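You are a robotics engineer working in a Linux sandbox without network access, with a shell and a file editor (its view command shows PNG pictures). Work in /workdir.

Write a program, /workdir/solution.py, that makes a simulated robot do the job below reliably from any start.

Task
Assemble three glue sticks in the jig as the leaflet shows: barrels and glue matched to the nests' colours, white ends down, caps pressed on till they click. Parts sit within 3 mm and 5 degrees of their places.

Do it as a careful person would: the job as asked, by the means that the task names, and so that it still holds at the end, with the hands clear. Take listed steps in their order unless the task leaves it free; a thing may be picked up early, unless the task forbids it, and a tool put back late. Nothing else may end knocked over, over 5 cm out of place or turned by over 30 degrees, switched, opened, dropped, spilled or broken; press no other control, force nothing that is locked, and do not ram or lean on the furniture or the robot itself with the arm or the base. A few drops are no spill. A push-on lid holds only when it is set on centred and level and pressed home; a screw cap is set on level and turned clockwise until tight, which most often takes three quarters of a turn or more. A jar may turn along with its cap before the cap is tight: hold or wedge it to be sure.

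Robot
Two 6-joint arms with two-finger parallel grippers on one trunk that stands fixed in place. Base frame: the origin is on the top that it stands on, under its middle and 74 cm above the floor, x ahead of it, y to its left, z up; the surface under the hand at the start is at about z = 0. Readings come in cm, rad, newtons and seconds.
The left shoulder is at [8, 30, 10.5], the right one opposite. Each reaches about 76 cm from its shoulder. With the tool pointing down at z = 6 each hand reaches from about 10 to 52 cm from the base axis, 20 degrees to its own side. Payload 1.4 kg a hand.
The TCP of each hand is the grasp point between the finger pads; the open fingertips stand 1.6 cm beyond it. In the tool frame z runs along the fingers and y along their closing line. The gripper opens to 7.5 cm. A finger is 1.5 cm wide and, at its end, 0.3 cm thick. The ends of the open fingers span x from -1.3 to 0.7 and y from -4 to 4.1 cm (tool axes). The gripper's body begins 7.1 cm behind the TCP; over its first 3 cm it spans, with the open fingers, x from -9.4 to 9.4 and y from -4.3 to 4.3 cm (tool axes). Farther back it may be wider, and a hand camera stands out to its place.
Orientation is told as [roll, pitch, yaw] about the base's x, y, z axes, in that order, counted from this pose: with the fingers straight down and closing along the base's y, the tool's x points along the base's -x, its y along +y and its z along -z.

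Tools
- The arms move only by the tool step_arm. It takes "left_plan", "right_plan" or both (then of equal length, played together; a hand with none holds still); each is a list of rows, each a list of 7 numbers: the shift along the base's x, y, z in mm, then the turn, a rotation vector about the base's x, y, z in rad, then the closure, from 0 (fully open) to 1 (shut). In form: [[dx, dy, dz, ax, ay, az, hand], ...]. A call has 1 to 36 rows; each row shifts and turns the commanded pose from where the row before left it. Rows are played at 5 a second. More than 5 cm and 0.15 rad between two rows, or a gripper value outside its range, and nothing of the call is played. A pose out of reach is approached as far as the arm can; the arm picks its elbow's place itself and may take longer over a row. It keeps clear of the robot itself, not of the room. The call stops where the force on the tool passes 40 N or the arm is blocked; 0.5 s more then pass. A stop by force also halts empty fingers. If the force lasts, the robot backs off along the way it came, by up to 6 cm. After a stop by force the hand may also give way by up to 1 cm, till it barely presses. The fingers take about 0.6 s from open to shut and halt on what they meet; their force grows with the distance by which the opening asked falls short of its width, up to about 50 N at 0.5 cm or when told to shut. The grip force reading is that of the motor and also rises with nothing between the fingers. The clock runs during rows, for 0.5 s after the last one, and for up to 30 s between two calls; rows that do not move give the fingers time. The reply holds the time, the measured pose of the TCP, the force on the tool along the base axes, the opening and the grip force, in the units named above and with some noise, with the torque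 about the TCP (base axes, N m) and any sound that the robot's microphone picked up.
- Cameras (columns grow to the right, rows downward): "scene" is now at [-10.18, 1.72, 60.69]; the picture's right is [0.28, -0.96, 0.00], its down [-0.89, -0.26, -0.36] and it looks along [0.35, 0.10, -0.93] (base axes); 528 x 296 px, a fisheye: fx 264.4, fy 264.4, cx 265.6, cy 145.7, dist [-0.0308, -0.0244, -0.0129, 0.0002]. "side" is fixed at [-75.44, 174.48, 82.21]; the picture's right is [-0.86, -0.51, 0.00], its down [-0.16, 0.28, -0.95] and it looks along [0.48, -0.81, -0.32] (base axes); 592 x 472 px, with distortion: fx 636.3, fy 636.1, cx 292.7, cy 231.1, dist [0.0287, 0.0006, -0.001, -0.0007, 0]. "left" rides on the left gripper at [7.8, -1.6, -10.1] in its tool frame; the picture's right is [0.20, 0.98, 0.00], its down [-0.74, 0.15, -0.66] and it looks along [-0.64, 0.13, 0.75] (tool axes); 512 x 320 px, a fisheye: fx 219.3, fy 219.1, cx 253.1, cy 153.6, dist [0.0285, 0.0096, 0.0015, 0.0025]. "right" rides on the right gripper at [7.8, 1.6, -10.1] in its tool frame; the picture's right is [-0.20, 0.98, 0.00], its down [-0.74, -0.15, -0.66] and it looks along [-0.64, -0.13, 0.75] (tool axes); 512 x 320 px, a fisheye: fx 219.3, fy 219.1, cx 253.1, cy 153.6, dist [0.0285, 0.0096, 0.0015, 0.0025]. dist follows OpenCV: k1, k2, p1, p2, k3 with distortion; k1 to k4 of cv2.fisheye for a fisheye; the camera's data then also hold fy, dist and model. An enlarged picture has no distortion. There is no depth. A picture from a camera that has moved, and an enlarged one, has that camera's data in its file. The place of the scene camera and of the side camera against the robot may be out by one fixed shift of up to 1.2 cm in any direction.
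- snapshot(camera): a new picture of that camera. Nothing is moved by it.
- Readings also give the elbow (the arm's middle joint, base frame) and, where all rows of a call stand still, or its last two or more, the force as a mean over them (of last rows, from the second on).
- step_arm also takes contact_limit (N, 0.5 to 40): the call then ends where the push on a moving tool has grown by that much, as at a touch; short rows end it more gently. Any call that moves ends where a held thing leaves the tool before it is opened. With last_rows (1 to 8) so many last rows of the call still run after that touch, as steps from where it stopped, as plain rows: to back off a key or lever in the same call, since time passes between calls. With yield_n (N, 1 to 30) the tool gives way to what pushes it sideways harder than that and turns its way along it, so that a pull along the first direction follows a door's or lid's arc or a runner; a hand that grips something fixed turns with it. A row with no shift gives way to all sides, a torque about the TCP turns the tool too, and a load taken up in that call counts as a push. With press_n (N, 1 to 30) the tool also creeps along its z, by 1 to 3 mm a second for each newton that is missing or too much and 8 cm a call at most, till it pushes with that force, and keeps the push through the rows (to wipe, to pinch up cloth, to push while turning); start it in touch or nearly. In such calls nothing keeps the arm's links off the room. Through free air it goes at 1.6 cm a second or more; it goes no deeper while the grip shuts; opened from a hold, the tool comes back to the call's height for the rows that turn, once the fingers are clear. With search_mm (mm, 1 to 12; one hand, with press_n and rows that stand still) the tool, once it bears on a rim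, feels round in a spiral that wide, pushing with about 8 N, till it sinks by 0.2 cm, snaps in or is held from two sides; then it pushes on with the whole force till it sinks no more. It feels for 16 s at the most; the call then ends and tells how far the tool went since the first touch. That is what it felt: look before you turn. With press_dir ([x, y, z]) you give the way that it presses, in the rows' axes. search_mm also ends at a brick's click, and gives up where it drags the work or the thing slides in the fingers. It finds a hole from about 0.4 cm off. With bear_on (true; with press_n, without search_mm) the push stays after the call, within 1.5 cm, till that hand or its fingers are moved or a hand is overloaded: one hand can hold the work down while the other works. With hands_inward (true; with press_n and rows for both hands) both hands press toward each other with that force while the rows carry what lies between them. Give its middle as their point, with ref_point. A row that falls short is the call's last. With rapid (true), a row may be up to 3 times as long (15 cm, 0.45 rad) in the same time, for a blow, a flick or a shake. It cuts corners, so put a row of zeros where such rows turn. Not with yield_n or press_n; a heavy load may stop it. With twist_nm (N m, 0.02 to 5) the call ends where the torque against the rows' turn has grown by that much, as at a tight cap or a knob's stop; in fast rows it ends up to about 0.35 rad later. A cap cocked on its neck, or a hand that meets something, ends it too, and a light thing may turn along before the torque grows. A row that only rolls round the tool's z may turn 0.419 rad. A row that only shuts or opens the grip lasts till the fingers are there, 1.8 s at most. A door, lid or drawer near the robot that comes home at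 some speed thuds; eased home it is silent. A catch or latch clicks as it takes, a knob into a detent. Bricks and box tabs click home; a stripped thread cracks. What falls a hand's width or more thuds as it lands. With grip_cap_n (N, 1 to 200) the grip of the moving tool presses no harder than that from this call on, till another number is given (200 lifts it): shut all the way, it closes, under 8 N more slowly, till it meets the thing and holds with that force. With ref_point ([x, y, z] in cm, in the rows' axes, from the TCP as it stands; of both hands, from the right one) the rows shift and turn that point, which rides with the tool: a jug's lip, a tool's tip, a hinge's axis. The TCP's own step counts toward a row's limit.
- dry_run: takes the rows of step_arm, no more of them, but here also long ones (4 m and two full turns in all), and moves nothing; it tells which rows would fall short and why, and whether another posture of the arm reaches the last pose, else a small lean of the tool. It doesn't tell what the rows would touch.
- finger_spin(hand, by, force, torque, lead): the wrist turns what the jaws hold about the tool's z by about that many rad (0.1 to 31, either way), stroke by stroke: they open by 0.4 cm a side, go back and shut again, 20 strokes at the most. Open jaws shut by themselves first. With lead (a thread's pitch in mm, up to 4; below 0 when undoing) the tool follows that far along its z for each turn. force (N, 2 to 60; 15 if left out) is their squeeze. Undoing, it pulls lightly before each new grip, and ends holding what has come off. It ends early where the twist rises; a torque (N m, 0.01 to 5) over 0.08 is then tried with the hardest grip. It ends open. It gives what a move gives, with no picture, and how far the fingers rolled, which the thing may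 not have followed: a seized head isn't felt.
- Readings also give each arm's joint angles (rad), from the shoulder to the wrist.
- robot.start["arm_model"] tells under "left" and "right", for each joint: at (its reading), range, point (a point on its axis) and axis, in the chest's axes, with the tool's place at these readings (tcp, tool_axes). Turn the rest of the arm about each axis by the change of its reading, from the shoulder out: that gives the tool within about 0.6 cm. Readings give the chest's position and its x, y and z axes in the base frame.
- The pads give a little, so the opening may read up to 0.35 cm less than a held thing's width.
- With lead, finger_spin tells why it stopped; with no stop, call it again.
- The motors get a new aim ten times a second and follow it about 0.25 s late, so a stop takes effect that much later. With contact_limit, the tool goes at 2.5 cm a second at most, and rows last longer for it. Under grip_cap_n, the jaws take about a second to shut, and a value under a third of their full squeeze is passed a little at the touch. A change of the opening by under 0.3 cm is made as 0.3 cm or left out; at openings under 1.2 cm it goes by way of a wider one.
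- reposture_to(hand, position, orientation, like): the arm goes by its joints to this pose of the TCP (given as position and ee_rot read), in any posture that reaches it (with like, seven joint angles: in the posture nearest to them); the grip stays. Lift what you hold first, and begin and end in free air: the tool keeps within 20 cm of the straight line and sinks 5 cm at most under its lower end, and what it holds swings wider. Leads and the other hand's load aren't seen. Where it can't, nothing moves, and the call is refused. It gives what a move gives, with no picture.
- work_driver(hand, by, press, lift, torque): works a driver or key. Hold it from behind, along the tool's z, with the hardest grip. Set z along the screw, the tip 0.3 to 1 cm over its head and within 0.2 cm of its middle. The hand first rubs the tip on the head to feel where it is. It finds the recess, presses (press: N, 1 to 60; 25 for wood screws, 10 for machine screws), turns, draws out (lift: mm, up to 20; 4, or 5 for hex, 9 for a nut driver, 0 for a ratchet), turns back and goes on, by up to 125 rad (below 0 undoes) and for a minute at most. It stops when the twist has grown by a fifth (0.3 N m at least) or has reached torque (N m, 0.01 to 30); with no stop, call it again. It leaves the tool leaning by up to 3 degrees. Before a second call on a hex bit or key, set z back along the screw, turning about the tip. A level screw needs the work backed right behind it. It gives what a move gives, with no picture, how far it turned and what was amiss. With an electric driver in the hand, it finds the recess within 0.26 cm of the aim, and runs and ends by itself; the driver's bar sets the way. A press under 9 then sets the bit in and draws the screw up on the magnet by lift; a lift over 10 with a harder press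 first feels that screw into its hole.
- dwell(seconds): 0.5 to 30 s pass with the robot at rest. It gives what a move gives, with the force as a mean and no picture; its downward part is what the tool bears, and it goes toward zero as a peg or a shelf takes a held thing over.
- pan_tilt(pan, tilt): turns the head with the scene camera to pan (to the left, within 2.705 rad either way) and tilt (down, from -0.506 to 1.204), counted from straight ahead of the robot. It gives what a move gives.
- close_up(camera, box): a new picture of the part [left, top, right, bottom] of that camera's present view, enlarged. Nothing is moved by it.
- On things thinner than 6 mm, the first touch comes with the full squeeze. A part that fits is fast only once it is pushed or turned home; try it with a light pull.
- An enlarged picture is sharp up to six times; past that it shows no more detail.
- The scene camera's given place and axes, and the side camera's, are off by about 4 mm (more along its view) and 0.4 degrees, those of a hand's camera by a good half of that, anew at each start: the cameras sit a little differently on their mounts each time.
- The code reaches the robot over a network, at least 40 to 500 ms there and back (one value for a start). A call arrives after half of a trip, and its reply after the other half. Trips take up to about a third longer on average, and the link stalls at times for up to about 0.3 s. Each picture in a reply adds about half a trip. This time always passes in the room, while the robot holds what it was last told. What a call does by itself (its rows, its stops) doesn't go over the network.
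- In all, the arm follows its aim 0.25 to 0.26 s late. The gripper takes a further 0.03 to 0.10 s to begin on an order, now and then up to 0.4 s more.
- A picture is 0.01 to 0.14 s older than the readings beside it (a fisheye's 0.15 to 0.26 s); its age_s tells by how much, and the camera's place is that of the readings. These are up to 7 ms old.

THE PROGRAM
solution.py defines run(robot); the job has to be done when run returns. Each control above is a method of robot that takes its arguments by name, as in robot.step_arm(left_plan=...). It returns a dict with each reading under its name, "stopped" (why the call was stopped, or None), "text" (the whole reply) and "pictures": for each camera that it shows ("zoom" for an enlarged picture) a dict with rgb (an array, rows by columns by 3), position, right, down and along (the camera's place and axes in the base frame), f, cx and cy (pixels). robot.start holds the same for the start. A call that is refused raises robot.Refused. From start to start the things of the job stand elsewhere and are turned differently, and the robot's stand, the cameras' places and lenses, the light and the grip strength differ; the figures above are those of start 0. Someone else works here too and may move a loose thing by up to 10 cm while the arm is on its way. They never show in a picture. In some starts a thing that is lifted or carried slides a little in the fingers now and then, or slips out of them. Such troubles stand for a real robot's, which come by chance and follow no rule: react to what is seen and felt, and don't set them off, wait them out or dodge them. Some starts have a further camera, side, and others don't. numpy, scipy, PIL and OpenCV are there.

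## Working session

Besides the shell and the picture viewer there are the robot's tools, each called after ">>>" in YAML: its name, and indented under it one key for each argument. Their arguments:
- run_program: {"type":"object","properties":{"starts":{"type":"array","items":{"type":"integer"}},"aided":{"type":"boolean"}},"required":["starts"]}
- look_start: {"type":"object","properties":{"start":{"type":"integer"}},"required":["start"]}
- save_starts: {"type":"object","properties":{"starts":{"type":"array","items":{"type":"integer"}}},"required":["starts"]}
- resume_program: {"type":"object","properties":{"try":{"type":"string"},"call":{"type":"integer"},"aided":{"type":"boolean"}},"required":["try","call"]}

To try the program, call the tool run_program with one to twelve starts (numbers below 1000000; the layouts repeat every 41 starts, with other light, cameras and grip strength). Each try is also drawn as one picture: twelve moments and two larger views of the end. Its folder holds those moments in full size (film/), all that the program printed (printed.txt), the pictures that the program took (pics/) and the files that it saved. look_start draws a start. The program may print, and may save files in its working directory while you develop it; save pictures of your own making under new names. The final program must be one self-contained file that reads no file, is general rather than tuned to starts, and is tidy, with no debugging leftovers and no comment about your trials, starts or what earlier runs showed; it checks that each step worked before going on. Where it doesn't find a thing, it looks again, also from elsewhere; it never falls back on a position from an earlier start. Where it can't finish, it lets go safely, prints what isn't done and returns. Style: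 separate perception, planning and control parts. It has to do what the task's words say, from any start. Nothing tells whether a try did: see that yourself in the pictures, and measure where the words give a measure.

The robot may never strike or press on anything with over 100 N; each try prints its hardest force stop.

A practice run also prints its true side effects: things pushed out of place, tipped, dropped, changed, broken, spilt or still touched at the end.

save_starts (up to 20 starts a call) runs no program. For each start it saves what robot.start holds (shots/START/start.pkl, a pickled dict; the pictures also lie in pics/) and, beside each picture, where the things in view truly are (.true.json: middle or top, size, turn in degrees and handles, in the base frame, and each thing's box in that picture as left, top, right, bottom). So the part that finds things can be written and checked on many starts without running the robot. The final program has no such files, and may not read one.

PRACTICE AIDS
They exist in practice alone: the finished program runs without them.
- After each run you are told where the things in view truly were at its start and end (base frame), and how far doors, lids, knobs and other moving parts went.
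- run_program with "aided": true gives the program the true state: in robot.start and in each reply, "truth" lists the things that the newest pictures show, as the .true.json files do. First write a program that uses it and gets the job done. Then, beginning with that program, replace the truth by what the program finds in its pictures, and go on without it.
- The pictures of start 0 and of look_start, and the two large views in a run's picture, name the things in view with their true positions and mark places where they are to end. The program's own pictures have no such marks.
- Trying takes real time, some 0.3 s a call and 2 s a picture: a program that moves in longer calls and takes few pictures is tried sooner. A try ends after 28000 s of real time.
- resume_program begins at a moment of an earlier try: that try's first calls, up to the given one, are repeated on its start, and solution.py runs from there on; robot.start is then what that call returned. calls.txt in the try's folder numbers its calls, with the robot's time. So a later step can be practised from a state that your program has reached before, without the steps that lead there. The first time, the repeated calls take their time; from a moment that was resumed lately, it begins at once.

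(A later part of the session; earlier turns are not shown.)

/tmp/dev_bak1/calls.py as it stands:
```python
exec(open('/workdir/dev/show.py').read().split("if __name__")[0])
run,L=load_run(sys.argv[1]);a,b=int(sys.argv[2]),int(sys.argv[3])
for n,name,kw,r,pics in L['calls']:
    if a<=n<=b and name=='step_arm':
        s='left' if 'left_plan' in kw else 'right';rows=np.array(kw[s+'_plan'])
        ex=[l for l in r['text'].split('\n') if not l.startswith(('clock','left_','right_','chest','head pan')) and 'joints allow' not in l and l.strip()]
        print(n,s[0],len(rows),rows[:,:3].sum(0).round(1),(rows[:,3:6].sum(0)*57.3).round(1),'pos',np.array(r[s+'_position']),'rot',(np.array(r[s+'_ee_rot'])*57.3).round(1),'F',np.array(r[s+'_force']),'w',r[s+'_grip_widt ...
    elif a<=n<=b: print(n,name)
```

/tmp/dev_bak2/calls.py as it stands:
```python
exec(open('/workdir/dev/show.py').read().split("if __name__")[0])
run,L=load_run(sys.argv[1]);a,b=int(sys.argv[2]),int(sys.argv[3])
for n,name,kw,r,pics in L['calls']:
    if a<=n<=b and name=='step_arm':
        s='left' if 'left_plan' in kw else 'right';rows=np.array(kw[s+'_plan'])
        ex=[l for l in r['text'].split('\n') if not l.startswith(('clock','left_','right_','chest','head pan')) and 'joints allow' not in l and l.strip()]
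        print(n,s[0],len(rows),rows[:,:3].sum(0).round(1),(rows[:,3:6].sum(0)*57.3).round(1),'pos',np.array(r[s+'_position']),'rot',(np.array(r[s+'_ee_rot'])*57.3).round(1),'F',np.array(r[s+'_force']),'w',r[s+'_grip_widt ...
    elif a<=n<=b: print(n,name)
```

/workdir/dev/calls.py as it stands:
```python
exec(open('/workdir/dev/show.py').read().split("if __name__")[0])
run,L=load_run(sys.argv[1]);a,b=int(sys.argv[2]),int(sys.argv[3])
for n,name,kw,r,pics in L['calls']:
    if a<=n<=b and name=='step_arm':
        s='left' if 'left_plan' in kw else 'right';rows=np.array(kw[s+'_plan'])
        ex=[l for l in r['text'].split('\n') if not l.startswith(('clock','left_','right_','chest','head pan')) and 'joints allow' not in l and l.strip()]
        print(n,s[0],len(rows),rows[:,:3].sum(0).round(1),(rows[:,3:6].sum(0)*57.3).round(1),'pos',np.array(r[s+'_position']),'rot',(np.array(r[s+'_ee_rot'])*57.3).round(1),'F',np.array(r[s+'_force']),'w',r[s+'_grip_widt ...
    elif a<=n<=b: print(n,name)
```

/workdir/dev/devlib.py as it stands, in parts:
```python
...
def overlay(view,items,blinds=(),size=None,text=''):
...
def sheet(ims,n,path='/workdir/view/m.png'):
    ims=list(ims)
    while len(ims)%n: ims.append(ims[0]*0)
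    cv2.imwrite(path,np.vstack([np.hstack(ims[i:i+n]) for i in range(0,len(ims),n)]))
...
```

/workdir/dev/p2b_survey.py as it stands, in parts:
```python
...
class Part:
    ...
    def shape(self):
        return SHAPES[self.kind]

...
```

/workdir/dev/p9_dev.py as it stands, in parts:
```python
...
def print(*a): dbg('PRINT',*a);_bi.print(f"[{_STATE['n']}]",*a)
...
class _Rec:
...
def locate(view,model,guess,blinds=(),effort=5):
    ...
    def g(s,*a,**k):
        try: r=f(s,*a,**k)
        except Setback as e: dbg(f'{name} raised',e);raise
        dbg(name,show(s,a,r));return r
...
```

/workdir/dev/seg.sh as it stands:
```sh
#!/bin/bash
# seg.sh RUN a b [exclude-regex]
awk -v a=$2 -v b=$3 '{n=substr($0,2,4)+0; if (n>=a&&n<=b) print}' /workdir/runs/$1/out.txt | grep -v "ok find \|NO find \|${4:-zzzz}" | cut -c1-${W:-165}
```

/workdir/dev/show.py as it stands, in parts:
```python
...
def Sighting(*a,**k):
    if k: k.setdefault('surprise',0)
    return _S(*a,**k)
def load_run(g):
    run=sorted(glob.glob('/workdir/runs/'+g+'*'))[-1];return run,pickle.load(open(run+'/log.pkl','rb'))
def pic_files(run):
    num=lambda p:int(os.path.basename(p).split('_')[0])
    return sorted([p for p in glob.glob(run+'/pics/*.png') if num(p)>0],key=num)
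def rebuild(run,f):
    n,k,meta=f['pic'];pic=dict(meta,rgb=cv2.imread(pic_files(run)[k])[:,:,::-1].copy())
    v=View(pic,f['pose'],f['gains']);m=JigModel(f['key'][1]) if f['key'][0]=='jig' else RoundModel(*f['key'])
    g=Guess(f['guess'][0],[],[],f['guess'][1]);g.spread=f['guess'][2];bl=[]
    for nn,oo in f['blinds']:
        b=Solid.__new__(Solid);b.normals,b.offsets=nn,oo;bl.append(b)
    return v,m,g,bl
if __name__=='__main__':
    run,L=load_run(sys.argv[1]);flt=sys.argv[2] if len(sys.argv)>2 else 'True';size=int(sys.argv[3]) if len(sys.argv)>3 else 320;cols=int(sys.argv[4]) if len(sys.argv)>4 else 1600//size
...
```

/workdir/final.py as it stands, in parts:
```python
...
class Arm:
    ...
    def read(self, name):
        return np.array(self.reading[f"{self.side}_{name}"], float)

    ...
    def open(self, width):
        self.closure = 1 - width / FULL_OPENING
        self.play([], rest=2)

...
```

```bash
cd /workdir; python3 dev/calls.py 015_start34 115 119; python3 dev/calls.py 015_start34 133 134;python3 dev/calls.py 015_start34 150 151; python3 dev/calls.py 015_start34 166 167;  python3 dev/calls.py 015_start9 97 98; python3 dev/calls.py 015_start9 145 146;python3 dev/calls.py 015_start9 205 206;python3 dev/calls.py 015_start9 222 223; echo; python3 dev/calls.py 015_start34 331 335; python3 dev/calls.py 015_start5 296 298; python3 dev/calls.py 015_start9 331 333; python3 dev/calls.py 014_start2 241 243; grep -h "\] take" runs/015*/out.txt | cut -c1-100
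```

```text
115 l 6 [  0.7  -0.7 -37.2] [-0.3 20.2 -0.1] pos [30.02  2.78  4.43] rot [-0.4 17.6  0.1] F [-2.3  2.5 -1.2] w 5.04 
116 l 1 [  0.5  -0.  -10.2] [-0. -0. -0.] pos [30.15  2.75  3.59] rot [-0.4 17.6  0.1] F [0.  0.2 1. ] w 5.04 
117 l 5 [0. 0. 0.] [0. 0. 0.] pos [30.04  2.87  3.47] rot [ 0.2 18.  -0.2] F [ 0.6 -0.2  0.7] w 4.02 
118 l 2 [0. 0. 0.] [0. 0. 0.] pos [30.06  2.83  3.42] rot [ 0.1 17.8 -0.3] F [ 0.  -0.7 -0.2] w 5.02 
119 l 5 [-0.2  0.4 47.6] [ -0.6 -19.4  -0.2] pos [30.03  2.91  7.97] rot [-1.2 -0.7 -0.6] F [ 2.6 -2.1  0.8] w 5.02 
133 l 5 [0. 0. 0.] [0. 0. 0.] pos [30.12  2.88  3.49] rot [-0.5 18.  -0.3] F [ 1.7 -1.5  1.5] w 4.02 
134 l 2 [0. 0. 0.] [0. 0. 0.] pos [30.09  2.85  3.42] rot [-0.7 18.  -0.5] F [ 0.6 -0.1  0.3] w 5.02 
150 l 5 [0. 0. 0.] [0. 0. 0.] pos [29.92  2.89  3.27] rot [ 0.  18.1 -0.2] F [-1.6  0.9  0.6] w 4.02 
151 l 2 [0. 0. 0.] [0. 0. 0.] pos [29.93  2.85  3.26] rot [-0.1 18.  -0.2] F [-0.8  1.2  0.7] w 5.02 
166 l 5 [0. 0. 0.] [0. 0. 0.] pos [29.88  2.89  3.36] rot [-0.2 18.  -0.5] F [-0.1  1.  -1.5] w 4.0 
167 l 2 [0. 0. 0.] [0. 0. 0.] pos [29.91  2.8   3.44] rot [-0.3 18.  -0.5] F [-0.5  0.5  0.1] w 5.0 
97 l 5 [0. 0. 0.] [0. 0. 0.] pos [28.9  30.34  2.83] rot [-3.  22.8  1.3] F [-1.  -0.9 -0.1] w 3.96 
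98 l 2 [0. 0. 0.] [0. 0. 0.] pos [28.9  30.45  2.85] rot [-2.9 22.8  1.1] F [-1.6 -0.4 -0.2] w 4.96 
145 l 5 [0. 0. 0.] [0. 0. 0.] pos [28.89 30.38  2.93] rot [-2.8 22.6  0.9] F [-0.4 -0.7  0.6] w 3.96 
146 l 2 [0. 0. 0.] [0. 0. 0.] pos [28.89 30.37  2.93] rot [-2.7 22.6  0.9] F [-1.3 -0.9 -1. ] w 4.96 
205 l 5 [0. 0. 0.] [0. 0. 0.] pos [29.88 30.46  2.75] rot [-3.3 22.6  0.6] F [-0.8 -0.7  0.2] w 4.04 
206 l 2 [0. 0. 0.] [0. 0. 0.] pos [29.89 30.5   2.72] rot [-3.3 22.6  0.5] F [-0.6  0.  -0.1] w 5.04 
222 l 5 [0. 0. 0.] [0. 0. 0.] pos [28.94 30.42  2.93] rot [-3.  22.3  0.8] F [ 0.3 -1.1  1.1] w 3.96 
223 l 2 [0. 0. 0.] [0. 0. 0.] pos [28.93 30.44  2.93] rot [-2.9 22.4  0.6] F [-0.7  0.3  0.3] w 4.96 

331 r 1 [  2.1  -1.4 -11.9] [ 0. -0. -0.] pos [ 19.67 -45.16   7.27] rot [ -2.6 -27.1 -67.6] F [0.  0.5 1.3] w 4.6 
332 r 1 [-1.1 -0.5  0.5] [ 0. -0.  0.] pos [ 19.58 -45.27   7.29] rot [ -2.7 -27.2 -67.7] F [0.5 0.4 0.2] w 4.6 
333 r 5 [0. 0. 0.] [0. 0. 0.] pos [ 19.59 -45.31   7.28] rot [ -2.7 -27.2 -67.6] F [0.3 0.1 1.2] w 2.3 
334 r 4 [ 0.6  1.8 50.1] [-0.3 -0.5  0.1] pos [ 19.57 -45.15  12.17] rot [ -2.2 -27.5 -67.8] F [-0.9 -0.2  0.5] w 1.44 stopped in row 4 (right hand): the held thing left the tool;
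335 l 1 [ 3.1  0.5 -1.9] [ 0.   0.3 -0.1] pos [33.46 30.01 53.25] rot [ 179.   -75.8 -178.8] F [ 0.3 -2.5 -1. ] w 5.04 
296 r 1 [ -0.1  -0.  -13.4] [-0. -0. -0.] pos [ 25.74 -34.75   7.72] rot [  0.2 -30.3  43.5] F [0.6 0.6 0.9] w 4.61 
297 r 5 [0. 0. 0.] [0. 0. 0.] pos [ 25.78 -34.84   7.66] rot [  0.2 -30.4  43.3] F [-0.3  0.5  1.2] w 2.33 
298 r 4 [-0.4  0.3 50.7] [0.  0.6 0.1] pos [ 25.75 -34.73  12.59] rot [  1.  -30.1  43. ] F [-1.   0.7 -0.3] w 0.0 stopped in row 4 (right hand): the held thing left the tool;
331 r 1 [ -0.3   0.5 -13. ] [-0. -0. -0.] pos [ 19.99 -37.59   7.22] rot [  1.  -27.6 -63.8] F [-0.2 -0.8  1.2] w 4.6 
332 r 5 [0. 0. 0.] [0. 0. 0.] pos [ 20.   -37.66   7.28] rot [  1.2 -28.  -63.6] F [-0.2  0.3  0.9] w 2.32 
333 r 4 [ 0.6  1.2 49.6] [ 0.2  0.  -0. ] pos [ 20.02 -37.45  11.94] rot [  1.2 -27.9 -63.6] F [-1.1  0.6  0.9] w 0.0 stopped in row 4 (right hand): the held thing left the tool;
241 r 1 [ 1.8 -0.3  0.8] [-0. -0. -0.] pos [ 23.57 -35.84   7.56] rot [ -4.2 -30.4 -43.2] F [-0.3  0.9 -0.6] w 4.59 
242 r 5 [0. 0. 0.] [0. 0. 0.] pos [ 23.65 -35.83   7.63] rot [ -4.1 -30.6 -43.2] F [-0.3 -0.1 -0.1] w 2.3 
243 r 4 [-0.   1.2 50.8] [ 0.4 -0.5  0.2] pos [ 23.79 -35.81  12.61] rot [ -3.5 -30.7 -43.3] F [-2.  -0.3 -1.4] w 0.67 stopped in row 4 (right hand): the held thing left the tool;
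[  35    80] take left blue barrel cost 1.4 w 3.15 gamma 104 in_tool [ 5.05  0.03 -0.88]
[  56   118] take left blue barrel cost 1.7 w 3.15 gamma 64 in_tool [4.45 0.09 2.56]
[  95   172] take left purple barrel cost 3.8 w 3.15 gamma 70 in_tool [4.67 0.08 2.16]
[ 136   241] take left purple barrel cost 1.1 w 3.15 gamma 100 in_tool [ 5.17 -0.05 -0.4 ]
[ 157   279] take left purple barrel cost 2.2 w 3.17 gamma 65 in_tool [4.57 0.04 2.51]
[ 192   336] take left yellow barrel cost 1.4 w 3.14 gamma 104 in_tool [ 5.18  0.02 -0.69]
[ 216   378] take left yellow barrel cost 1.8 w 3.17 gamma 66 in_tool [4.44 0.04 2.58]
[ 248   422] take left blue core cost 0.0 w 2.3 gamma 29 in_tool [ 3.59 -0.    6.32]
[ 284   469] take left purple core cost 0.1 w 2.3 gamma 30 in_tool [3.52 0.04 6.12]
[ 320   515] take left yellow core cost 0.1 w 2.3 gamma 29 in_tool [3.39 0.01 6.14]
[ 357   562] take right cap cost 0.7 w 3.46 gamma 19 in_tool [0.57 0.04 1.99]
[ 400   619] take right cap cost 1.0 w 3.44 gamma 25 in_tool [ 0.73 -0.01  1.84]
[ 459   691] take right cap cost 1.3 w 3.46 gamma 35 in_tool [0.98 0.05 1.7 ]
[  38    70] take left blue barrel cost 3.2 w 3.16 gamma 70 in_tool [ 4.81 -0.07  2.31]
[  79   119] take left purple barrel cost 2.9 w 3.16 gamma 70 in_tool [ 4.81 -0.12  2.23]
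[ 119   167] take raised the fingers missed the yellow barrel
[ 135   190] take raised the fingers missed the yellow barrel
[ 152   214] take raised the fingers missed the yellow barrel
[ 168   248] take raised the fingers missed the yellow barrel
[ 184   282] take left yellow barrel cost 2.7 w 3.16 gamma 89 in_tool [ 5.09 -0.1   0.49]
[ 209   317] take left yellow barrel cost 4.0 w 3.16 gamma 70 in_tool [ 4.71 -0.11  2.21]
[ 249   365] take right blue core cost 0.2 w 2.32 gamma 30 in_tool [3.64 0.07 6.27]
[ 295   414] take right purple core cost 0.1 w 2.32 gamma 30 in_tool [3.4  0.12 6.12]
[ 334   460] take raised the yellow core has slipped out of the fingers
[ 352   491] take right yellow core cost 13.6 w 2.32 gamma 78 in_tool [ 6.04 -0.01  1.87]
[ 393   538] take right cap cost 0.7 w 3.46 gamma 19 in_tool [ 0.92 -0.04  1.94]
[ 432   582] take right cap cost 0.8 w 3.42 gamma 15 in_tool [ 0.65 -0.03  1.94]
[ 482   637] take right cap cost 0.7 w 3.38 gamma 20 in_tool [ 0.82 -0.07  2.11]
[  35    89] take left blue barrel cost 1.7 w 3.17 gamma 110 in_tool [ 5.07  0.19 -1.34]
[  58   132] take left blue barrel cost 1.2 w 3.14 gamma 60 in_tool [4.21 0.01 3.  ]
[  97   196] take left purple barrel cost 3.0 w 3.22 gamma 73 in_tool [4.81 0.11 1.99]
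[ 134   263] take left yellow barrel cost 1.6 w 3.14 gamma 110 in_tool [ 5.11  0.12 -1.3 ]
[ 151   297] take raised the yellow barrel is not where it was
[ 169   340] take left yellow barrel cost 2.0 w 3.17 gamma 95 in_tool [-5.29  0.07  0.25]
[ 193   385] take left yellow barrel cost 2.6 w 3.14 gamma 65 in_tool [4.61 0.02 2.63]
[ 260   477] take right blue core cost 0.2 w 2.3 gamma 30 in_tool [ 3.66 -0.09  6.22]
[ 298   532] take raised the purple core has slipped out of the fingers
[ 313   557] take right yellow core cost 0.3 w 2.3 gamma 35 in_tool [ 3.98 -0.05  6.03]
[ 368   635] take right purple core cost 0.1 w 2.3 gamma 30 in_tool [3.57 0.02 6.44]
[ 406   691] take right cap cost 0.7 w 3.46 gamma 19 in_tool [ 0.57 -0.09  1.98]
[ 449   751] take right cap cost 0.7 w 3.46 gamma 20 in_tool [ 0.73 -0.01  2.  ]
[ 489   809] take right cap cost 1.1 w 3.43 gamma 25 in_tool [ 0.86 -0.04  1.94]
[  38    93] take left blue barrel cost 1.5 w 3.16 gamma 110 in_tool [ 5.25  0.14 -1.12]
[  60   137] take left blue barrel cost 1.2 w 3.12 gamma 65 in_tool [4.24 0.16 2.79]
[  99   200] take raised the fingers missed the purple barrel
[ 120   244] take left yellow barrel cost 1.5 w 3.16 gamma 105 in_tool [ 5.29  0.14 -0.64]
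[ 147   296] take raised the fingers missed the purple barrel
[ 163   326] take left yellow barrel cost 1.6 w 3.2 gamma 65 in_tool [4.19 0.27 2.75]
[ 207   396] take raised the fingers missed the purple barrel
[ 224   438] take raised the fingers missed the purple barrel
[ 241   478] take left purple barrel cost 6.0 w 3.12 gamma 70 in_tool [4.16 0.19 1.89]
[ 273   534] take left blue core cost 0.3 w 2.32 gamma 41 in_tool [ 4.71 -0.18  5.64]
[ 333   619] take raised the purple core has slipped out of the fingers
[ 352   653] take left yellow core cost 0.8 w 2.28 gamma 54 in_tool [ 5.93 -0.08  4.77]
[ 393   713] take right purple core cost 0.1 w 2.32 gamma 30 in_tool [ 3.54 -0.01  6.14]
[ 444   788] take right cap cost 0.7 w 3.44 gamma 19 in_tool [ 0.59 -0.02  2.11]
[ 496   862] take right cap cost 0.7 w 3.48 gamma 20 in_tool [ 0.7  -0.03  2.03]
[ 543   932] take right cap cost 0.8 w 3.44 gamma 20 in_tool [0.71 0.03 2.18]
```

```bash
cd /workdir; cat > dev/multi.py <<'EOF'
# python3 dev/multi.py size cols run:n[:who][,n] ...   (R=1 refits)
exec(open('/workdir/dev/show.py').read().split("if __name__")[0])
size,cols=int(sys.argv[1]),int(sys.argv[2]);ims=[]
for a in sys.argv[3:]:
    g,ns,*who=a.split(':');run,L=load_run(g+'*' if '_' not in g else g)
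    ex=[r for r in glob.glob('/workdir/runs/'+g)]
    if ex: run=ex[0];L=pickle.load(open(run+'/log.pkl','rb'))
    for n in map(int,ns.split(',')):
        fs=[f for f in L['fits'] if f['pic'][0]==n and (not who or f['who'].startswith(who[0]))]
        if not fs:
            ks=[c[0] for c in L['calls'] if c[4]];k=min(range(len(ks)),key=lambda k:abs(ks[k]-n));im=cv2.imread(pic_files(run)[k]);s=size/max(im.shape[:2]);im=cv2.resize(im,None,fx=s,fy=s,interpolation=cv2.INTER_AREA);o=np.zeros((size,size,3),'u1');o[:im.shape[0],:im.shape[1]]=im[:size,:size];cv2.putText(o,str(ks[k]),(3,13),0,0.45,(0,0,255));ims.append(o);continue
        f=max(fs,key=lambda f:Sighting(**f['result']).merit) if fs[0]['who']=='find' else fs[0]
        v,m,gg,bl=rebuild(run,f);S=locate(v,m,gg,bl) if os.environ.get('R') else Sighting(**f['result'])
        ims.append(overlay(v,[(m,S.pose,(0,0,255) if S.sure else (255,0,255))],bl,size,f"{g[4:]} {n} {f['who']}\nl{S.likeness:.2f} s{S.support:.2f} n{S.count}"))
sheet(ims,min(cols,len(ims)))
EOF
dev/seg.sh 015_start9 118 130 survey;  dev/seg.sh 015_start5 132 170 "survey\|settle"; python3 dev/calls.py 015_start5 136 147; dev/seg.sh 015_start24 95 135 "survey\|settle"; python3 dev/multi.py 330 4 015_start34:114 015_start9:95,120,122,123,243:find_m 015_start9:120,122,123 015_start24:109 015_start34:347 2>&1 | tail -3;  python3 dev/multi.py 330 4 015_start34:114 015_start9:95,120,122,123 015_start9:243:find_m 015_start24:109 015_start34:347
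```

```text
[ 120   244]   ok measure_grip barrel yellow like 0.90 sup 0.84 n 167 d [-0.08  0.14 -0.12] 0.4deg centre [28.13 18.79  7.05] tilt 90.9 true [28.7, 17.7, 7.3] 91
[ 120   244] take left yellow barrel cost 1.5 w 3.16 gamma 105 in_tool [ 5.29  0.14 -0.64]
[ 122   251]   NO measure_grip barrel yellow like 0.60 sup 0.36 n 74 d [ 0.16  0.19 -0.01] 0.4deg centre [16.95 15.47  7.26] tilt 91.3 true [17.6, 14.6, 5.1] 34
[ 123   251]   ok measure_grip barrel yellow like 0.93 sup 0.51 n 93 d [-1.34 -1.6  -6.04] 42.4deg centre [16.3  14.67  4.78] tilt 48.7 true [17.6, 14.6, 5.1] 34
[ 126   258]     settle 3 calls, off mm [ 0.02  0.03 -1.1 ] 0.6deg
[ 134   263]   ok measure_grip barrel yellow like 0.96 sup 0.82 n 141 d [-0.04  0.12  0.06] 0.5deg centre [28.71 22.47  7.16] tilt 90.8 true [28.9, 22.6, 7.4] 91
[ 134   263] take left yellow barrel cost 1.6 w 3.14 gamma 110 in_tool [ 5.11  0.12 -1.3 ]
[ 136   269]   ok measure_grip barrel yellow like 1.00 sup 0.73 n 133 d [ 0.08  0.02 -0.01] 0.2deg centre [20.2  15.65  7.02] tilt 90.0 true [20.6, 16.0, 7.2] 90
[ 144   279] lower barrel set down short 1.06 off [-0.08 -0.08  1.06] F [ 1.1  0.  -0.1]
[ 146   282] set_down [23.54 19.33  1.65] [-0.71 -0.71  0.  ]
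[ 148   288] choose_transfer yellow barrel [19.86 15.65  1.65] left cost 1.4 stage None
[ 151   297]   NO sight barrel yellow like 0.22 sup 0.05 n 10 d [0.31 1.76 0.12] 0.6deg centre [20.13 17.46  1.77] tilt 90.1 true [9.4, 10.3, 1.7] 90
[ 151   297] take raised the yellow barrel is not where it was
[ 151   297] PRINT Setback: the yellow barrel is not where it was
[ 156   307]   NO seen_in_seat barrel yellow like 0.00 sup 0.06 n 13 d [-0.02 -0.06 -0.15] 0.2deg centre [27.81  7.05  6.25] tilt 0.2 true [9.4, 10.3, 1.7] 90
[ 156   307] check_seat barrel yellow
[ 158   307] choose_transfer yellow barrel [ 9.25 10.07  1.78] left cost 2.0 stage (array([39.64, 39.92,  1.65]), array([-0.71,  0.71,  0.  ]))
[ 161   328]   ok sight barrel yellow like 0.95 sup 0.78 n 216 d [-0.35  0.31 -0.16] 0.4deg centre [ 8.89 10.37  1.58] tilt 89.8 true [9.4, 10.3, 1.7] 90
[ 164   331]   ok sight barrel yellow like 0.96 sup 0.83 n 230 d [ 0.01 -0.   -0.  ] 0.1deg centre [ 8.91 10.37  1.56] tilt 89.9 true [9.4, 10.3, 1.7] 90
[ 169   340]   ok measure_grip barrel yellow like 0.85 sup 0.80 n 94 d [ 0.02  0.08 -0.02] 0.2deg centre [ 8.87 10.5   6.13] tilt 89.8 true [9.3, 10.4, 6.2] 90
[ 169   340] take left yellow barrel cost 2.0 w 3.17 gamma 95 in_tool [-5.29  0.07  0.25]
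136 close_up
137 l 3 [ -3.2  -0.1 -44.5] [-0.1 -0.1  0. ] pos [20.23 15.97  2.89] rot [   0.5  -17.3 -135. ] F [ 0.2 -0.4  1.4] w 3.14 
138 l 1 [ 2.1 -1.6  0.5] [ 0.  0. -0.] pos [20.29 16.01  2.78] rot [  -0.1  -17.4 -134.7] F [-0.8  0.7 -0.8] w 3.14 
139 l 1 [ 1.6 -2.   1.6] [-0.8 -1.  -0.1] pos [20.47 15.72  2.88] rot [   1.   -17.3 -135.3] F [-0.5  0.6 -0.8] w 3.14 
140 l 1 [-0.2  0.8 -4.5] [-0.   0.   0.1] pos [20.55 15.67  2.61] rot [   1.5  -17.3 -135.3] F [ 0.2 -0.1  0.1] w 3.14 
141 l 1 [-1.   1.4 -4.5] [-0.  0.  0.] pos [20.4  15.83  2.25] rot [   1.3  -17.3 -135.3] F [ 0.6 -1.9  3.3] w 3.14 
142 l 1 [ 0.5 -0.3 -4.5] [-0.  0.  0.] pos [20.43 15.8   2.13] rot [   1.5  -17.4 -135.3] F [-0.8  0.3  3.5] w 3.14 
143 l 2 [ 0.2  0.  -8.1] [ 0.1 -0.1 -0.1] pos [20.4  15.72  1.89] rot [   1.6  -17.5 -135.3] F [-0.2  0.8 11.3] w 3.14 
144 l 1 [-1.9  0.3  9.7] [0.  0.3 0.2] pos [20.37 15.72  1.93] rot [   1.5  -17.5 -135.3] F [ 1.1  0.  -0.1] w 3.14 
145 l 2 [0. 0. 0.] [0. 0. 0.] pos [20.33 15.8   1.89] rot [   1.4  -17.5 -135.2] F [-1.9  0.1 -0.8] w 5.04 
146 l 3 [-0.1  0.1 39.8] [ 0.   0.1 -0. ] pos [20.26 15.82  5.59] rot [   1.3  -17.5 -135.2] F [-1.2  1.6 -2.4] w 5.04 
147 l 24 [128.4 141.7 472.9] [-90.5 -76.3  88.2] pos [33.19 29.86 53.  ] rot [ 179.   -76.2 -178.8] F [ 0.  -1.8  3.6] w 5.04 
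[  95   172]   ok measure_grip barrel purple like 0.63 sup 0.75 n 103 d [0.02 0.08 0.16] 0.6deg centre [27.79 45.79  7.92] tilt 72.6 true [29.1, 45.6, 7.6] 72
[  95   172] take left purple barrel cost 3.8 w 3.15 gamma 70 in_tool [4.67 0.08 2.16]
[  97   178]   ok measure_grip barrel purple like 0.50 sup 0.71 n 106 d [ 0.01  0.02 -0.01] 0.2deg centre [27.38 10.61 12.64] tilt 0.5 true [28.3, 10.0, 12.9] 1
[  97   178]   ok find_mouth jig  like 0.08 sup 0.98 n 130 d [-0.29 -0.27 -0.27] 1.0deg
[ 100   181]   ok measure_grip barrel purple like 0.45 sup 0.66 n 98 d [-0.04 -0.05  0.02] 0.2deg centre [27.   10.39 10.52] tilt 0.1 true [27.9, 9.7, 10.8] 1
[ 100   181]   ok find_mouth jig  like 0.01 sup 0.95 n 229 d [0.01 0.04 0.03] 1.1deg
[ 109   189]   NO measure_grip barrel purple like 0.37 sup 0.56 n 84 d [ 0.03  0.05 -0.02] 0.0deg centre [27.12 10.57  9.58] tilt 0.3 true [28.0, 9.9, 9.8] 1
[ 110   189]   ok measure_grip barrel purple like 0.43 sup 0.59 n 88 d [0.07 0.05 0.1 ] 1.0deg centre [27.26 10.56  9.7 ] tilt 0.7 true [28.0, 9.9, 9.8] 1
[ 110   189]   ok find_mouth jig  like 0.00 sup 0.88 n 217 d [ 0.01 -0.01  0.01] 1.0deg
[ 112   192]   NO measure_grip barrel purple like 0.38 sup 0.57 n 86 d [-0.05 -0.   -0.16] 0.9deg centre [27.01 10.59  9.37] tilt 0.1 true [27.9, 10.0, 9.6] 1
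[ 113   192]   NO measure_grip barrel purple like 0.38 sup 0.60 n 90 d [-0.04 -0.   -0.16] 1.0deg centre [27.01 10.6   9.37] tilt 0.2 true [27.9, 10.0, 9.6] 1
[ 113   192] line_up raised the purple barrel is not seen in the fingers
[ 113   192] PRINT Setback: the purple barrel is not seen in the fingers
[ 116   199]   ok measure_grip barrel purple like 0.60 sup 0.71 n 104 d [-0.4  -0.08 -0.33] 2.6deg centre [27.24 45.56  8.36] tilt 68.7 true [28.6, 45.4, 8.1] 68
[ 121   206] lower barrel insert short 1.55 off [-0.1  -0.12  1.55] F [-0.8  0.1 -0.9]
[ 123   209] set_down [22.28 45.72  3.02] [ 1.    0.   -0.02]
[ 124   210] check_seat barrel purple
[ 126   214] choose_transfer purple barrel [27.48 45.74  2.89] left cost 1.1 stage (array([18.98, 18.28,  1.65]), array([-0.71, -0.71,  0.  ]))
[ 129   231]   ok sight barrel purple like 0.90 sup 0.84 n 191 d [-0.24 -0.01 -0.16] 0.4deg centre [27.24 45.76  2.75] tilt 91.1 true [28.7, 45.4, 2.6] 91
[ 131   232]   ok sight barrel purple like 0.88 sup 0.82 n 187 d [ 0.01  0.01 -0.02] 0.0deg centre [27.25 45.77  2.74] tilt 91.1 true [28.7, 45.4, 2.6] 91
```

View /workdir/view/m.png

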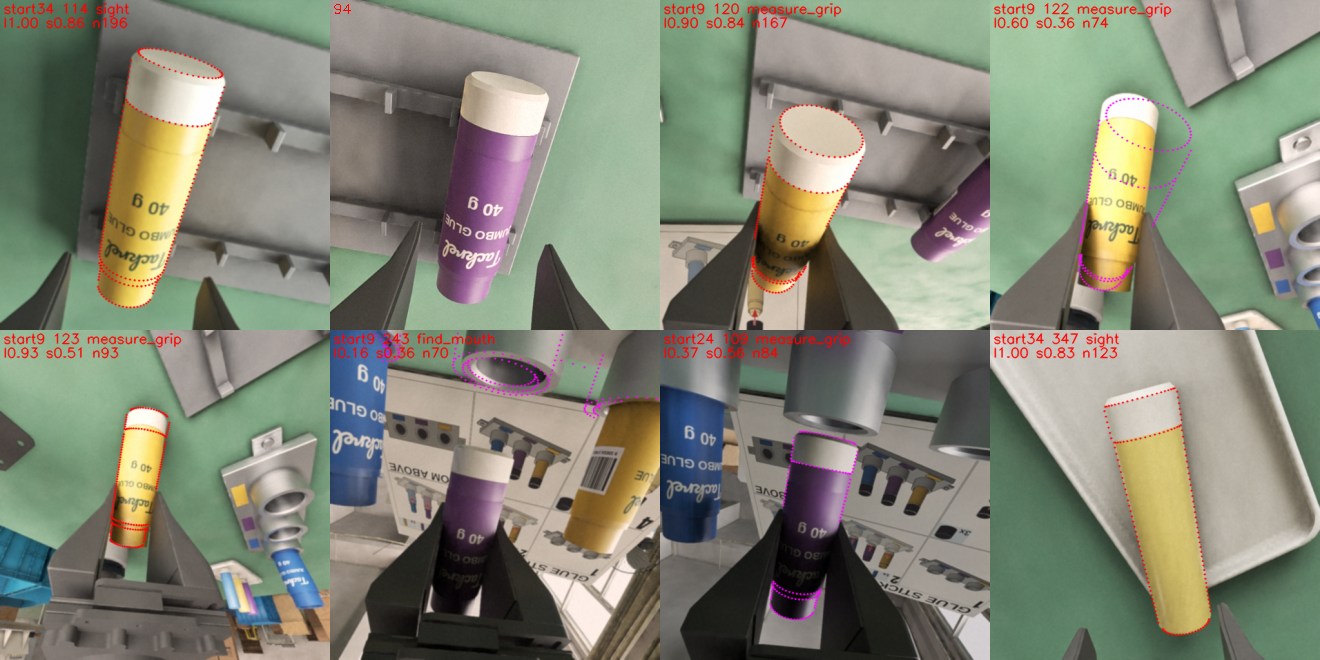

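```bash
cd /workdir; cat > dev/track.py <<'EOF'
# python3 dev/track.py RUN name a b : true places of a thing over the calls
import pickle,sys,glob
L=pickle.load(open(glob.glob('/workdir/runs/'+sys.argv[1])[0]+'/log.pkl','rb'));last=None
for n,name,kw,r,pics in L['calls']:
    if int(sys.argv[3])<=n<=int(sys.argv[4]) and r.get('truth'):
        t=[(t['centre'],t['tilt'],t.get('yaw',t.get('turn'))) for t in r['truth'] if sys.argv[2] in t['name']]
        if t!=last: print(n,r['clock'],name,t);last=t
EOF
python3 dev/track.py 015_start5 "yellow stick" 130 170; python3 dev/calls.py 015_start5 148 152; python3 dev/track.py 015_start9 "yellow stick" 118 165; dev/seg.sh 015_start9 123 140 "survey"; python3 dev/multi.py 400 3 015_start5:148,151,157
```

```text
130 256.8 step_arm [([28.9, 22.5, 2.6], 91, -90.0)]
132 260.8 step_arm [([28.9, 22.6, 2.6], 91, -90.0)]
133 262.6 step_arm [([28.9, 22.6, 7.3], 91, -90.0)]
148 snapshot
149 l 2 [0. 0. 0.] [0. 0. 0.] pos [33.2  29.87 52.99] rot [ 179.3  -76.3 -178.9] F [ 0.  -0.9  1. ] w 5.04 
150 l 28 [-126.  -145.7 -455.3] [  96.5   90.  -105.5] pos [20.56 15.26  7.56] rot [   2.2   31.1 -134.7] F [ 0.6 -0.9  0.8] w 5.04 
151 close_up
152 l 4 [-0.   0.2 49.9] [0.1 0.  0. ] pos [20.53 15.39 12.37] rot [   1.5   31.4 -135.2] F [ 1.4 -0.2 -3.1] w 5.04 
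118 242.7 step_arm [([28.9, 17.5, 2.6], 90, -90.0)]
119 244.5 step_arm [([28.7, 17.7, 7.3], 91, -90.0)]
121 250.7 step_arm [([17.6, 14.6, 5.1], 34, 138.0)]
124 256.1 step_arm [([15.6, 15.1, 2.7], 79, 135.0)]
125 257.2 step_arm [([16.3, 14.9, 3.2], 81, 135.0)]
126 258.4 step_arm [([16.4, 14.9, 3.2], 81, 134.0)]
127 259.5 step_arm [([16.4, 15.0, 3.0], 81, 134.0)]
128 260.7 step_arm [([16.5, 15.0, 2.6], 81, 134.0)]
129 261.9 step_arm [([16.5, 14.9, 2.4], 81, 134.0)]
130 263.3 step_arm [([16.7, 15.2, 2.2], 84, 134.0)]
131 264.6 step_arm [([16.7, 15.1, 2.0], 86, 134.0)]
132 265.8 step_arm [([16.8, 15.2, 2.0], 87, 134.0)]
133 267.4 step_arm [([16.9, 15.0, 1.7], 90, 134.0)]
161 324.0 step_arm [([17.0, 14.9, 1.7], 90, 133.0)]
162 325.7 step_arm [([16.9, 14.8, 6.0], 90, 133.0)]
[ 123   251]   ok measure_grip barrel yellow like 0.93 sup 0.51 n 93 d [-1.34 -1.6  -6.04] 42.4deg centre [16.3  14.67  4.78] tilt 48.7 true [17.6, 14.6, 5.1] 34
[ 126   258]     settle 3 calls, off mm [ 0.02  0.03 -1.1 ] 0.6deg
[ 132   266] lower barrel set down short 0.68 off [0.29 0.21 0.68] F [ 0.4 -1.4  0.4]
[ 134   269] set_down [19.38 19.1   1.65] [-0.71 -0.71  0.  ]
[ 136   275] choose_transfer purple barrel [28.52 31.11  2.39] left cost 2.7 stage None
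[ 139   283]   ok sight barrel purple like 0.92 sup 0.90 n 205 d [-0.62  0.57  0.04] 1.0deg centre [27.9  31.73  2.35] tilt 91.0 true [28.9, 30.5, 2.6] 91
[ 140   284]     settle 1 calls, off mm [ 0.35 -1.17  1.39] 0.1degTraceback (most recent call last):
  File "/workdir/dev/track.py", line 7, in <module>
    if t!=last: print(n,r['clock'],name,t);last=t
                        ~^^^^^^^^^
KeyError: 'clock'
Traceback (most recent call last):
  File "/workdir/dev/track.py", line 7, in <module>
    if t!=last: print(n,r['clock'],name,t);last=t
                        ~^^^^^^^^^
KeyError: 'clock'
```

View /workdir/view/m.png

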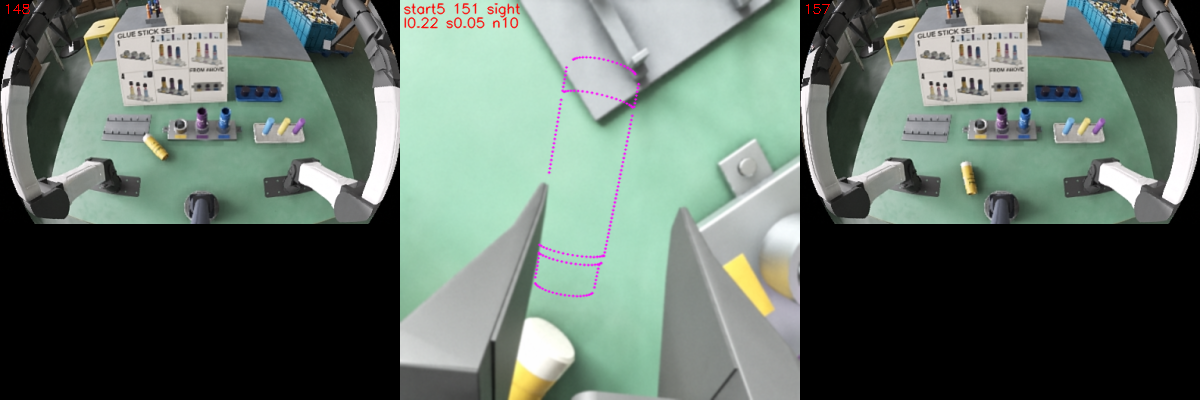

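```bash
cd /workdir; sed -i "s/r\['clock'\]/r.get('clock')/" dev/track.py; python3 dev/track.py 015_start5 "yellow stick" 144 160; dev/seg.sh 015_start34 334 392 "zzz"; python3 dev/track.py 015_start34 "yellow glue" 333 352; dev/seg.sh 015_start9 224 270 "survey\|measure_grip"
```

```text
144 278.8 step_arm [([20.2, 15.8, 1.8], 93, 136.0)]
150 296.9 step_arm [([9.4, 10.3, 1.7], 90, 106.0)]
[ 334   460]    >> step_arm stopped in row 4 (right hand): the held thing left the tool; the commanded pose is now the measured one
[ 334   460] take raised the yellow core has slipped out of the fingers
[ 334   460] PRINT Setback: the yellow core has slipped out of the fingers
[ 339   466]   ok seen_in_seat core yellow like 0.47 sup 0.60 n 31 d [-0.01 -0.02  0.06] 0.3deg centre [ 28.27 -11.4    7.86] tilt 0.3 true [22.0, -51.7, 2.0] 84
[ 339   466] check_seat core yellow
[ 341   466] survey leaflet [ 49.12 -22.18  -3.26] spots 41 cap [ 39.8 -48.3   1.7]; cap [ 41.1 -42.5   1.7]; cap [ 38.5 -54.1   1.8]; yellow core [ 22.5 -50.5   1.5
[ 341   466] choose_transfer yellow core [ 22.48 -50.55   1.52] right cost 13.6 stage None
[ 344   482]   ok sight core yellow like 1.00 sup 0.64 n 113 d [-0.51 -0.19  0.57] 2.9deg centre [ 21.78 -50.79   2.16] tilt 88.2 true [22.0, -51.7, 2.0] 84
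[ 346   484]     settle 2 calls, off mm [ 0.98 -0.86  2.09] 0.4deg
[ 347   484]   ok sight core yellow like 1.00 sup 0.83 n 123 d [-0.03 -0.09 -0.12] 3.8deg centre [ 21.83 -50.84   2.32] tilt 84.5 true [22.0, -51.7, 2.0] 84
[ 349   487]     settle 1 calls, off mm [ 0.49 -0.4  -0.12] 0.9deg
[ 352   491]   ok measure_grip core yellow like 0.99 sup 0.96 n 104 d [-0.02 -0.06 -0.11] 2.1deg centre [ 21.89 -50.77   6.84] tilt 72.9 true [21.9, -51.7, 6.7] 75
[ 352   491] take right yellow core cost 13.6 w 2.32 gamma 78 in_tool [ 6.04 -0.01  1.87]
[ 354   497]   ok measure_grip core yellow like 0.71 sup 0.69 n 82 d [ 0.    0.2  -0.11] 1.7deg centre [ 27.96 -11.26  18.18] tilt 1.3 true [27.5, -12.6, 18.1] 1
[ 354   497]   ok find_mouth barrel yellow like 0.36 sup 0.83 n 84 d [0.14 0.14 0.07] 0.4deg centre [ 28.36 -11.22   6.47] tilt 0.4 true [28.0, -12.5, 6.4] 0
[ 357   500]     settle 3 calls, off mm [ 0.32 -0.07 -0.63] 0.3deg
[ 358   500]   ok measure_grip core yellow like 0.73 sup 0.78 n 84 d [ 0.01 -0.04  0.02] 0.1deg centre [ 28.39 -11.26  17.63] tilt 0.2 true [27.9, -12.5, 17.5] 1
[ 358   500]   ok find_mouth barrel yellow like 0.53 sup 0.75 n 80 d [ 0.18 -0.11  0.03] 0.2deg centre [ 28.49 -11.32   6.5 ] tilt 0.2 true [28.0, -12.5, 6.4] 0
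[ 362   504]     settle 4 calls, off mm [-0.24  0.3   0.23] 0.2deg
[ 363   504]   ok measure_grip core yellow like 0.66 sup 0.75 n 81 d [ 0.05  0.02 -0.  ] 0.2deg centre [ 28.48 -11.28  16.62] tilt 0.1 true [28.0, -12.7, 16.5] 1
[ 363   504]   ok find_mouth barrel yellow like 0.67 sup 0.75 n 97 d [ 0.03  0.12 -0.01] 0.4deg centre [ 28.46 -11.2    6.49] tilt 0.4 true [28.0, -12.5, 6.4] 0
[ 367   508]     settle 4 calls, off mm [ 0.03 -0.31  0.14] 0.5deg
[ 368   508]   ok measure_grip core yellow like 0.65 sup 0.75 n 81 d [-0.01  0.01  0.01] 0.1deg centre [ 28.39 -11.25  16.61] tilt 0.4 true [27.9, -12.5, 16.5] 1
[ 368   508]   ok find_mouth barrel yellow like 0.66 sup 0.76 n 104 d [ 0.15 -0.05  0.01] 0.4deg centre [ 28.53 -11.27   6.5 ] tilt 0.4 true [28.0, -12.5, 6.4] 0
[ 369   510]     settle 1 calls, off mm [-0.18 -0.33 -0.31] 0.2deg
[ 369   510] line_up off [-0.02 -0.03  0.47] tilt 0.2 shift [0.23 0.08 0.1 ] in_tool [6.08 0.04 2.07]
[ 376   516] lower core insert short -0.03 off [ 0.   -0.   -0.03] F [0.9 0.4 0.1]
[ 379   519]   NO seen_in_seat core yellow like 0.44 sup 0.43 n 22 d [ 0.02  0.01 -0.07] 0.0deg centre [ 28.51 -11.27   7.83] tilt 0.0 true [28.0, -12.5, 7.8] 0
[ 382   523]   ok seen_in_seat core yellow like 0.47 sup 0.92 n 48 d [-0.02 -0.09  0.09] 0.5deg centre [ 28.24 -11.49   7.89] tilt 0.5 true [28.0, -12.5, 7.8] 0
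[ 382   523] place core yellow
[ 383   523] survey leaflet [ 49.12 -22.18  -3.26] spots 41 cap [ 39.8 -48.3   1.7]; cap [ 41.1 -42.5   1.7]; cap [ 38.5 -54.1   1.8]
[ 383   523] choose_transfer cap [ 38.52 -54.08   1.76] right cost 0.7 stage None
[ 386   530]   ok sight cap None like 0.80 sup 0.67 n 66 d [-0.26 -0.84  0.28] 0.8deg centre [ 38.26 -54.91   2.04] tilt 0.5 true [38.2, -55.4, 1.9] 0
[ 387   531]     settle 1 calls, off mm [-0.77  0.36 -0.56] 0.8deg
[ 388   531]   ok sight cap None like 0.77 sup 0.67 n 66 d [ 0.04 -0.02 -0.  ] 0.3deg centre [ 38.31 -54.92   2.04] tilt 0.7 true [38.2, -55.4, 1.9] 0
[ 390   534]     settle 1 calls, off mm [ 0.33 -0.07  0.02] 0.2deg
333 458.1 step_arm [([19.4, -45.9, 4.8], 0, -55.0)]
334 459.7 step_arm [([22.0, -51.7, 2.2], 87, -164.0)]
335 460.6 step_arm [([22.0, -51.7, 2.0], 84, -163.0)]
350 490.0 step_arm [([21.9, -51.7, 2.0], 84, -164.0)]
351 491.4 step_arm [([21.9, -51.7, 6.6], 75, -160.0)]
352 None close_up [([21.9, -51.7, 6.7], 75, -160.0)]
[ 224   438] take raised the fingers missed the purple barrel
[ 224   438] PRINT Setback: the fingers missed the purple barrel
[ 228   444]   NO seen_in_seat barrel purple like 0.00 sup 0.05 n 11 d [-0.01 -0.04 -0.02] 0.1deg centre [27.95 -4.47  6.38] tilt 0.1 true [28.9, 30.5, 2.6] 91
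[ 228   444] check_seat barrel purple
[ 230   444] choose_transfer purple barrel [28.52 31.1   2.39] left cost 6.0 stage None
[ 233   465]   ok sight barrel purple like 0.90 sup 0.89 n 204 d [-0.61  0.54  0.02] 1.0deg centre [27.9  31.69  2.33] tilt 91.0 true [28.9, 30.5, 2.6] 91
[ 234   467]     settle 1 calls, off mm [-0.67  1.19 -1.74] 0.5deg
[ 235   467]   ok sight barrel purple like 0.90 sup 0.88 n 200 d [-0.07  0.03 -0.02] 0.1deg centre [27.83 31.72  2.3 ] tilt 91.1 true [28.9, 30.5, 2.6] 91
[ 238   473]     settle 2 calls, off mm [ 0.52 -0.7  -0.98] 0.5deg
[ 241   478] take left purple barrel cost 6.0 w 3.12 gamma 70 in_tool [4.16 0.19 1.89]
[ 243   484]   NO find_mouth jig  like 0.16 sup 0.36 n 70 d [ 0.36 -0.02  0.25] 0.2deg
[ 246   489]     settle 3 calls, off mm [-0.09 -0.1  -1.19] 0.3deg
[ 247   489]   ok find_mouth jig  like 0.18 sup 0.81 n 188 d [-0.01  0.4   0.25] 0.5deg
[ 249   493]     settle 2 calls, off mm [-0.3   0.24  0.19] 0.5deg
[ 250   493]   ok find_mouth jig  like 0.50 sup 0.75 n 113 d [ 0.07  0.06 -0.01] 0.4deg
[ 250   493] line_up off [-0.03 -0.05  0.71] tilt 1.1 shift [0.11 0.43 0.23] in_tool [4.   0.12 1.86]
[ 256   502] lower barrel insert short -0.24 off [-0.1  -0.12 -0.24] F [-0.3  1.9  0.7]
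[ 259   505]   ok seen_in_seat barrel purple like 0.81 sup 0.85 n 115 d [-0.13 -0.08  0.04] 0.5deg centre [27.98 -4.09  6.67] tilt 0.5 true [28.0, -5.0, 6.4] 0
[ 260   512] place barrel purple
[ 261   512] choose_transfer blue core [ 17.3  -25.19   4.71] left cost 0.3 stage None
[ 264   521]   ok sight core blue like 0.99 sup 0.96 n 160 d [-0.54 -0.64  0.45] 0.3deg centre [ 16.76 -25.8    5.16] tilt 0.5 true [17.0, -25.6, 4.8] 0
[ 267   525]     settle 3 calls, off mm [ 1.75  0.3  -9.85] 1.4deg
[ 268   525]   ok sight core blue like 0.99 sup 0.95 n 166 d [0.28 0.05 0.03] 0.2deg centre [ 17.05 -25.74   5.18] tilt 0.6 true [17.0, -25.6, 4.8] 0
[ 270   529]     settle 1 calls, off mm [ 0.12 -0.64 -1.78] 0.4deg
```

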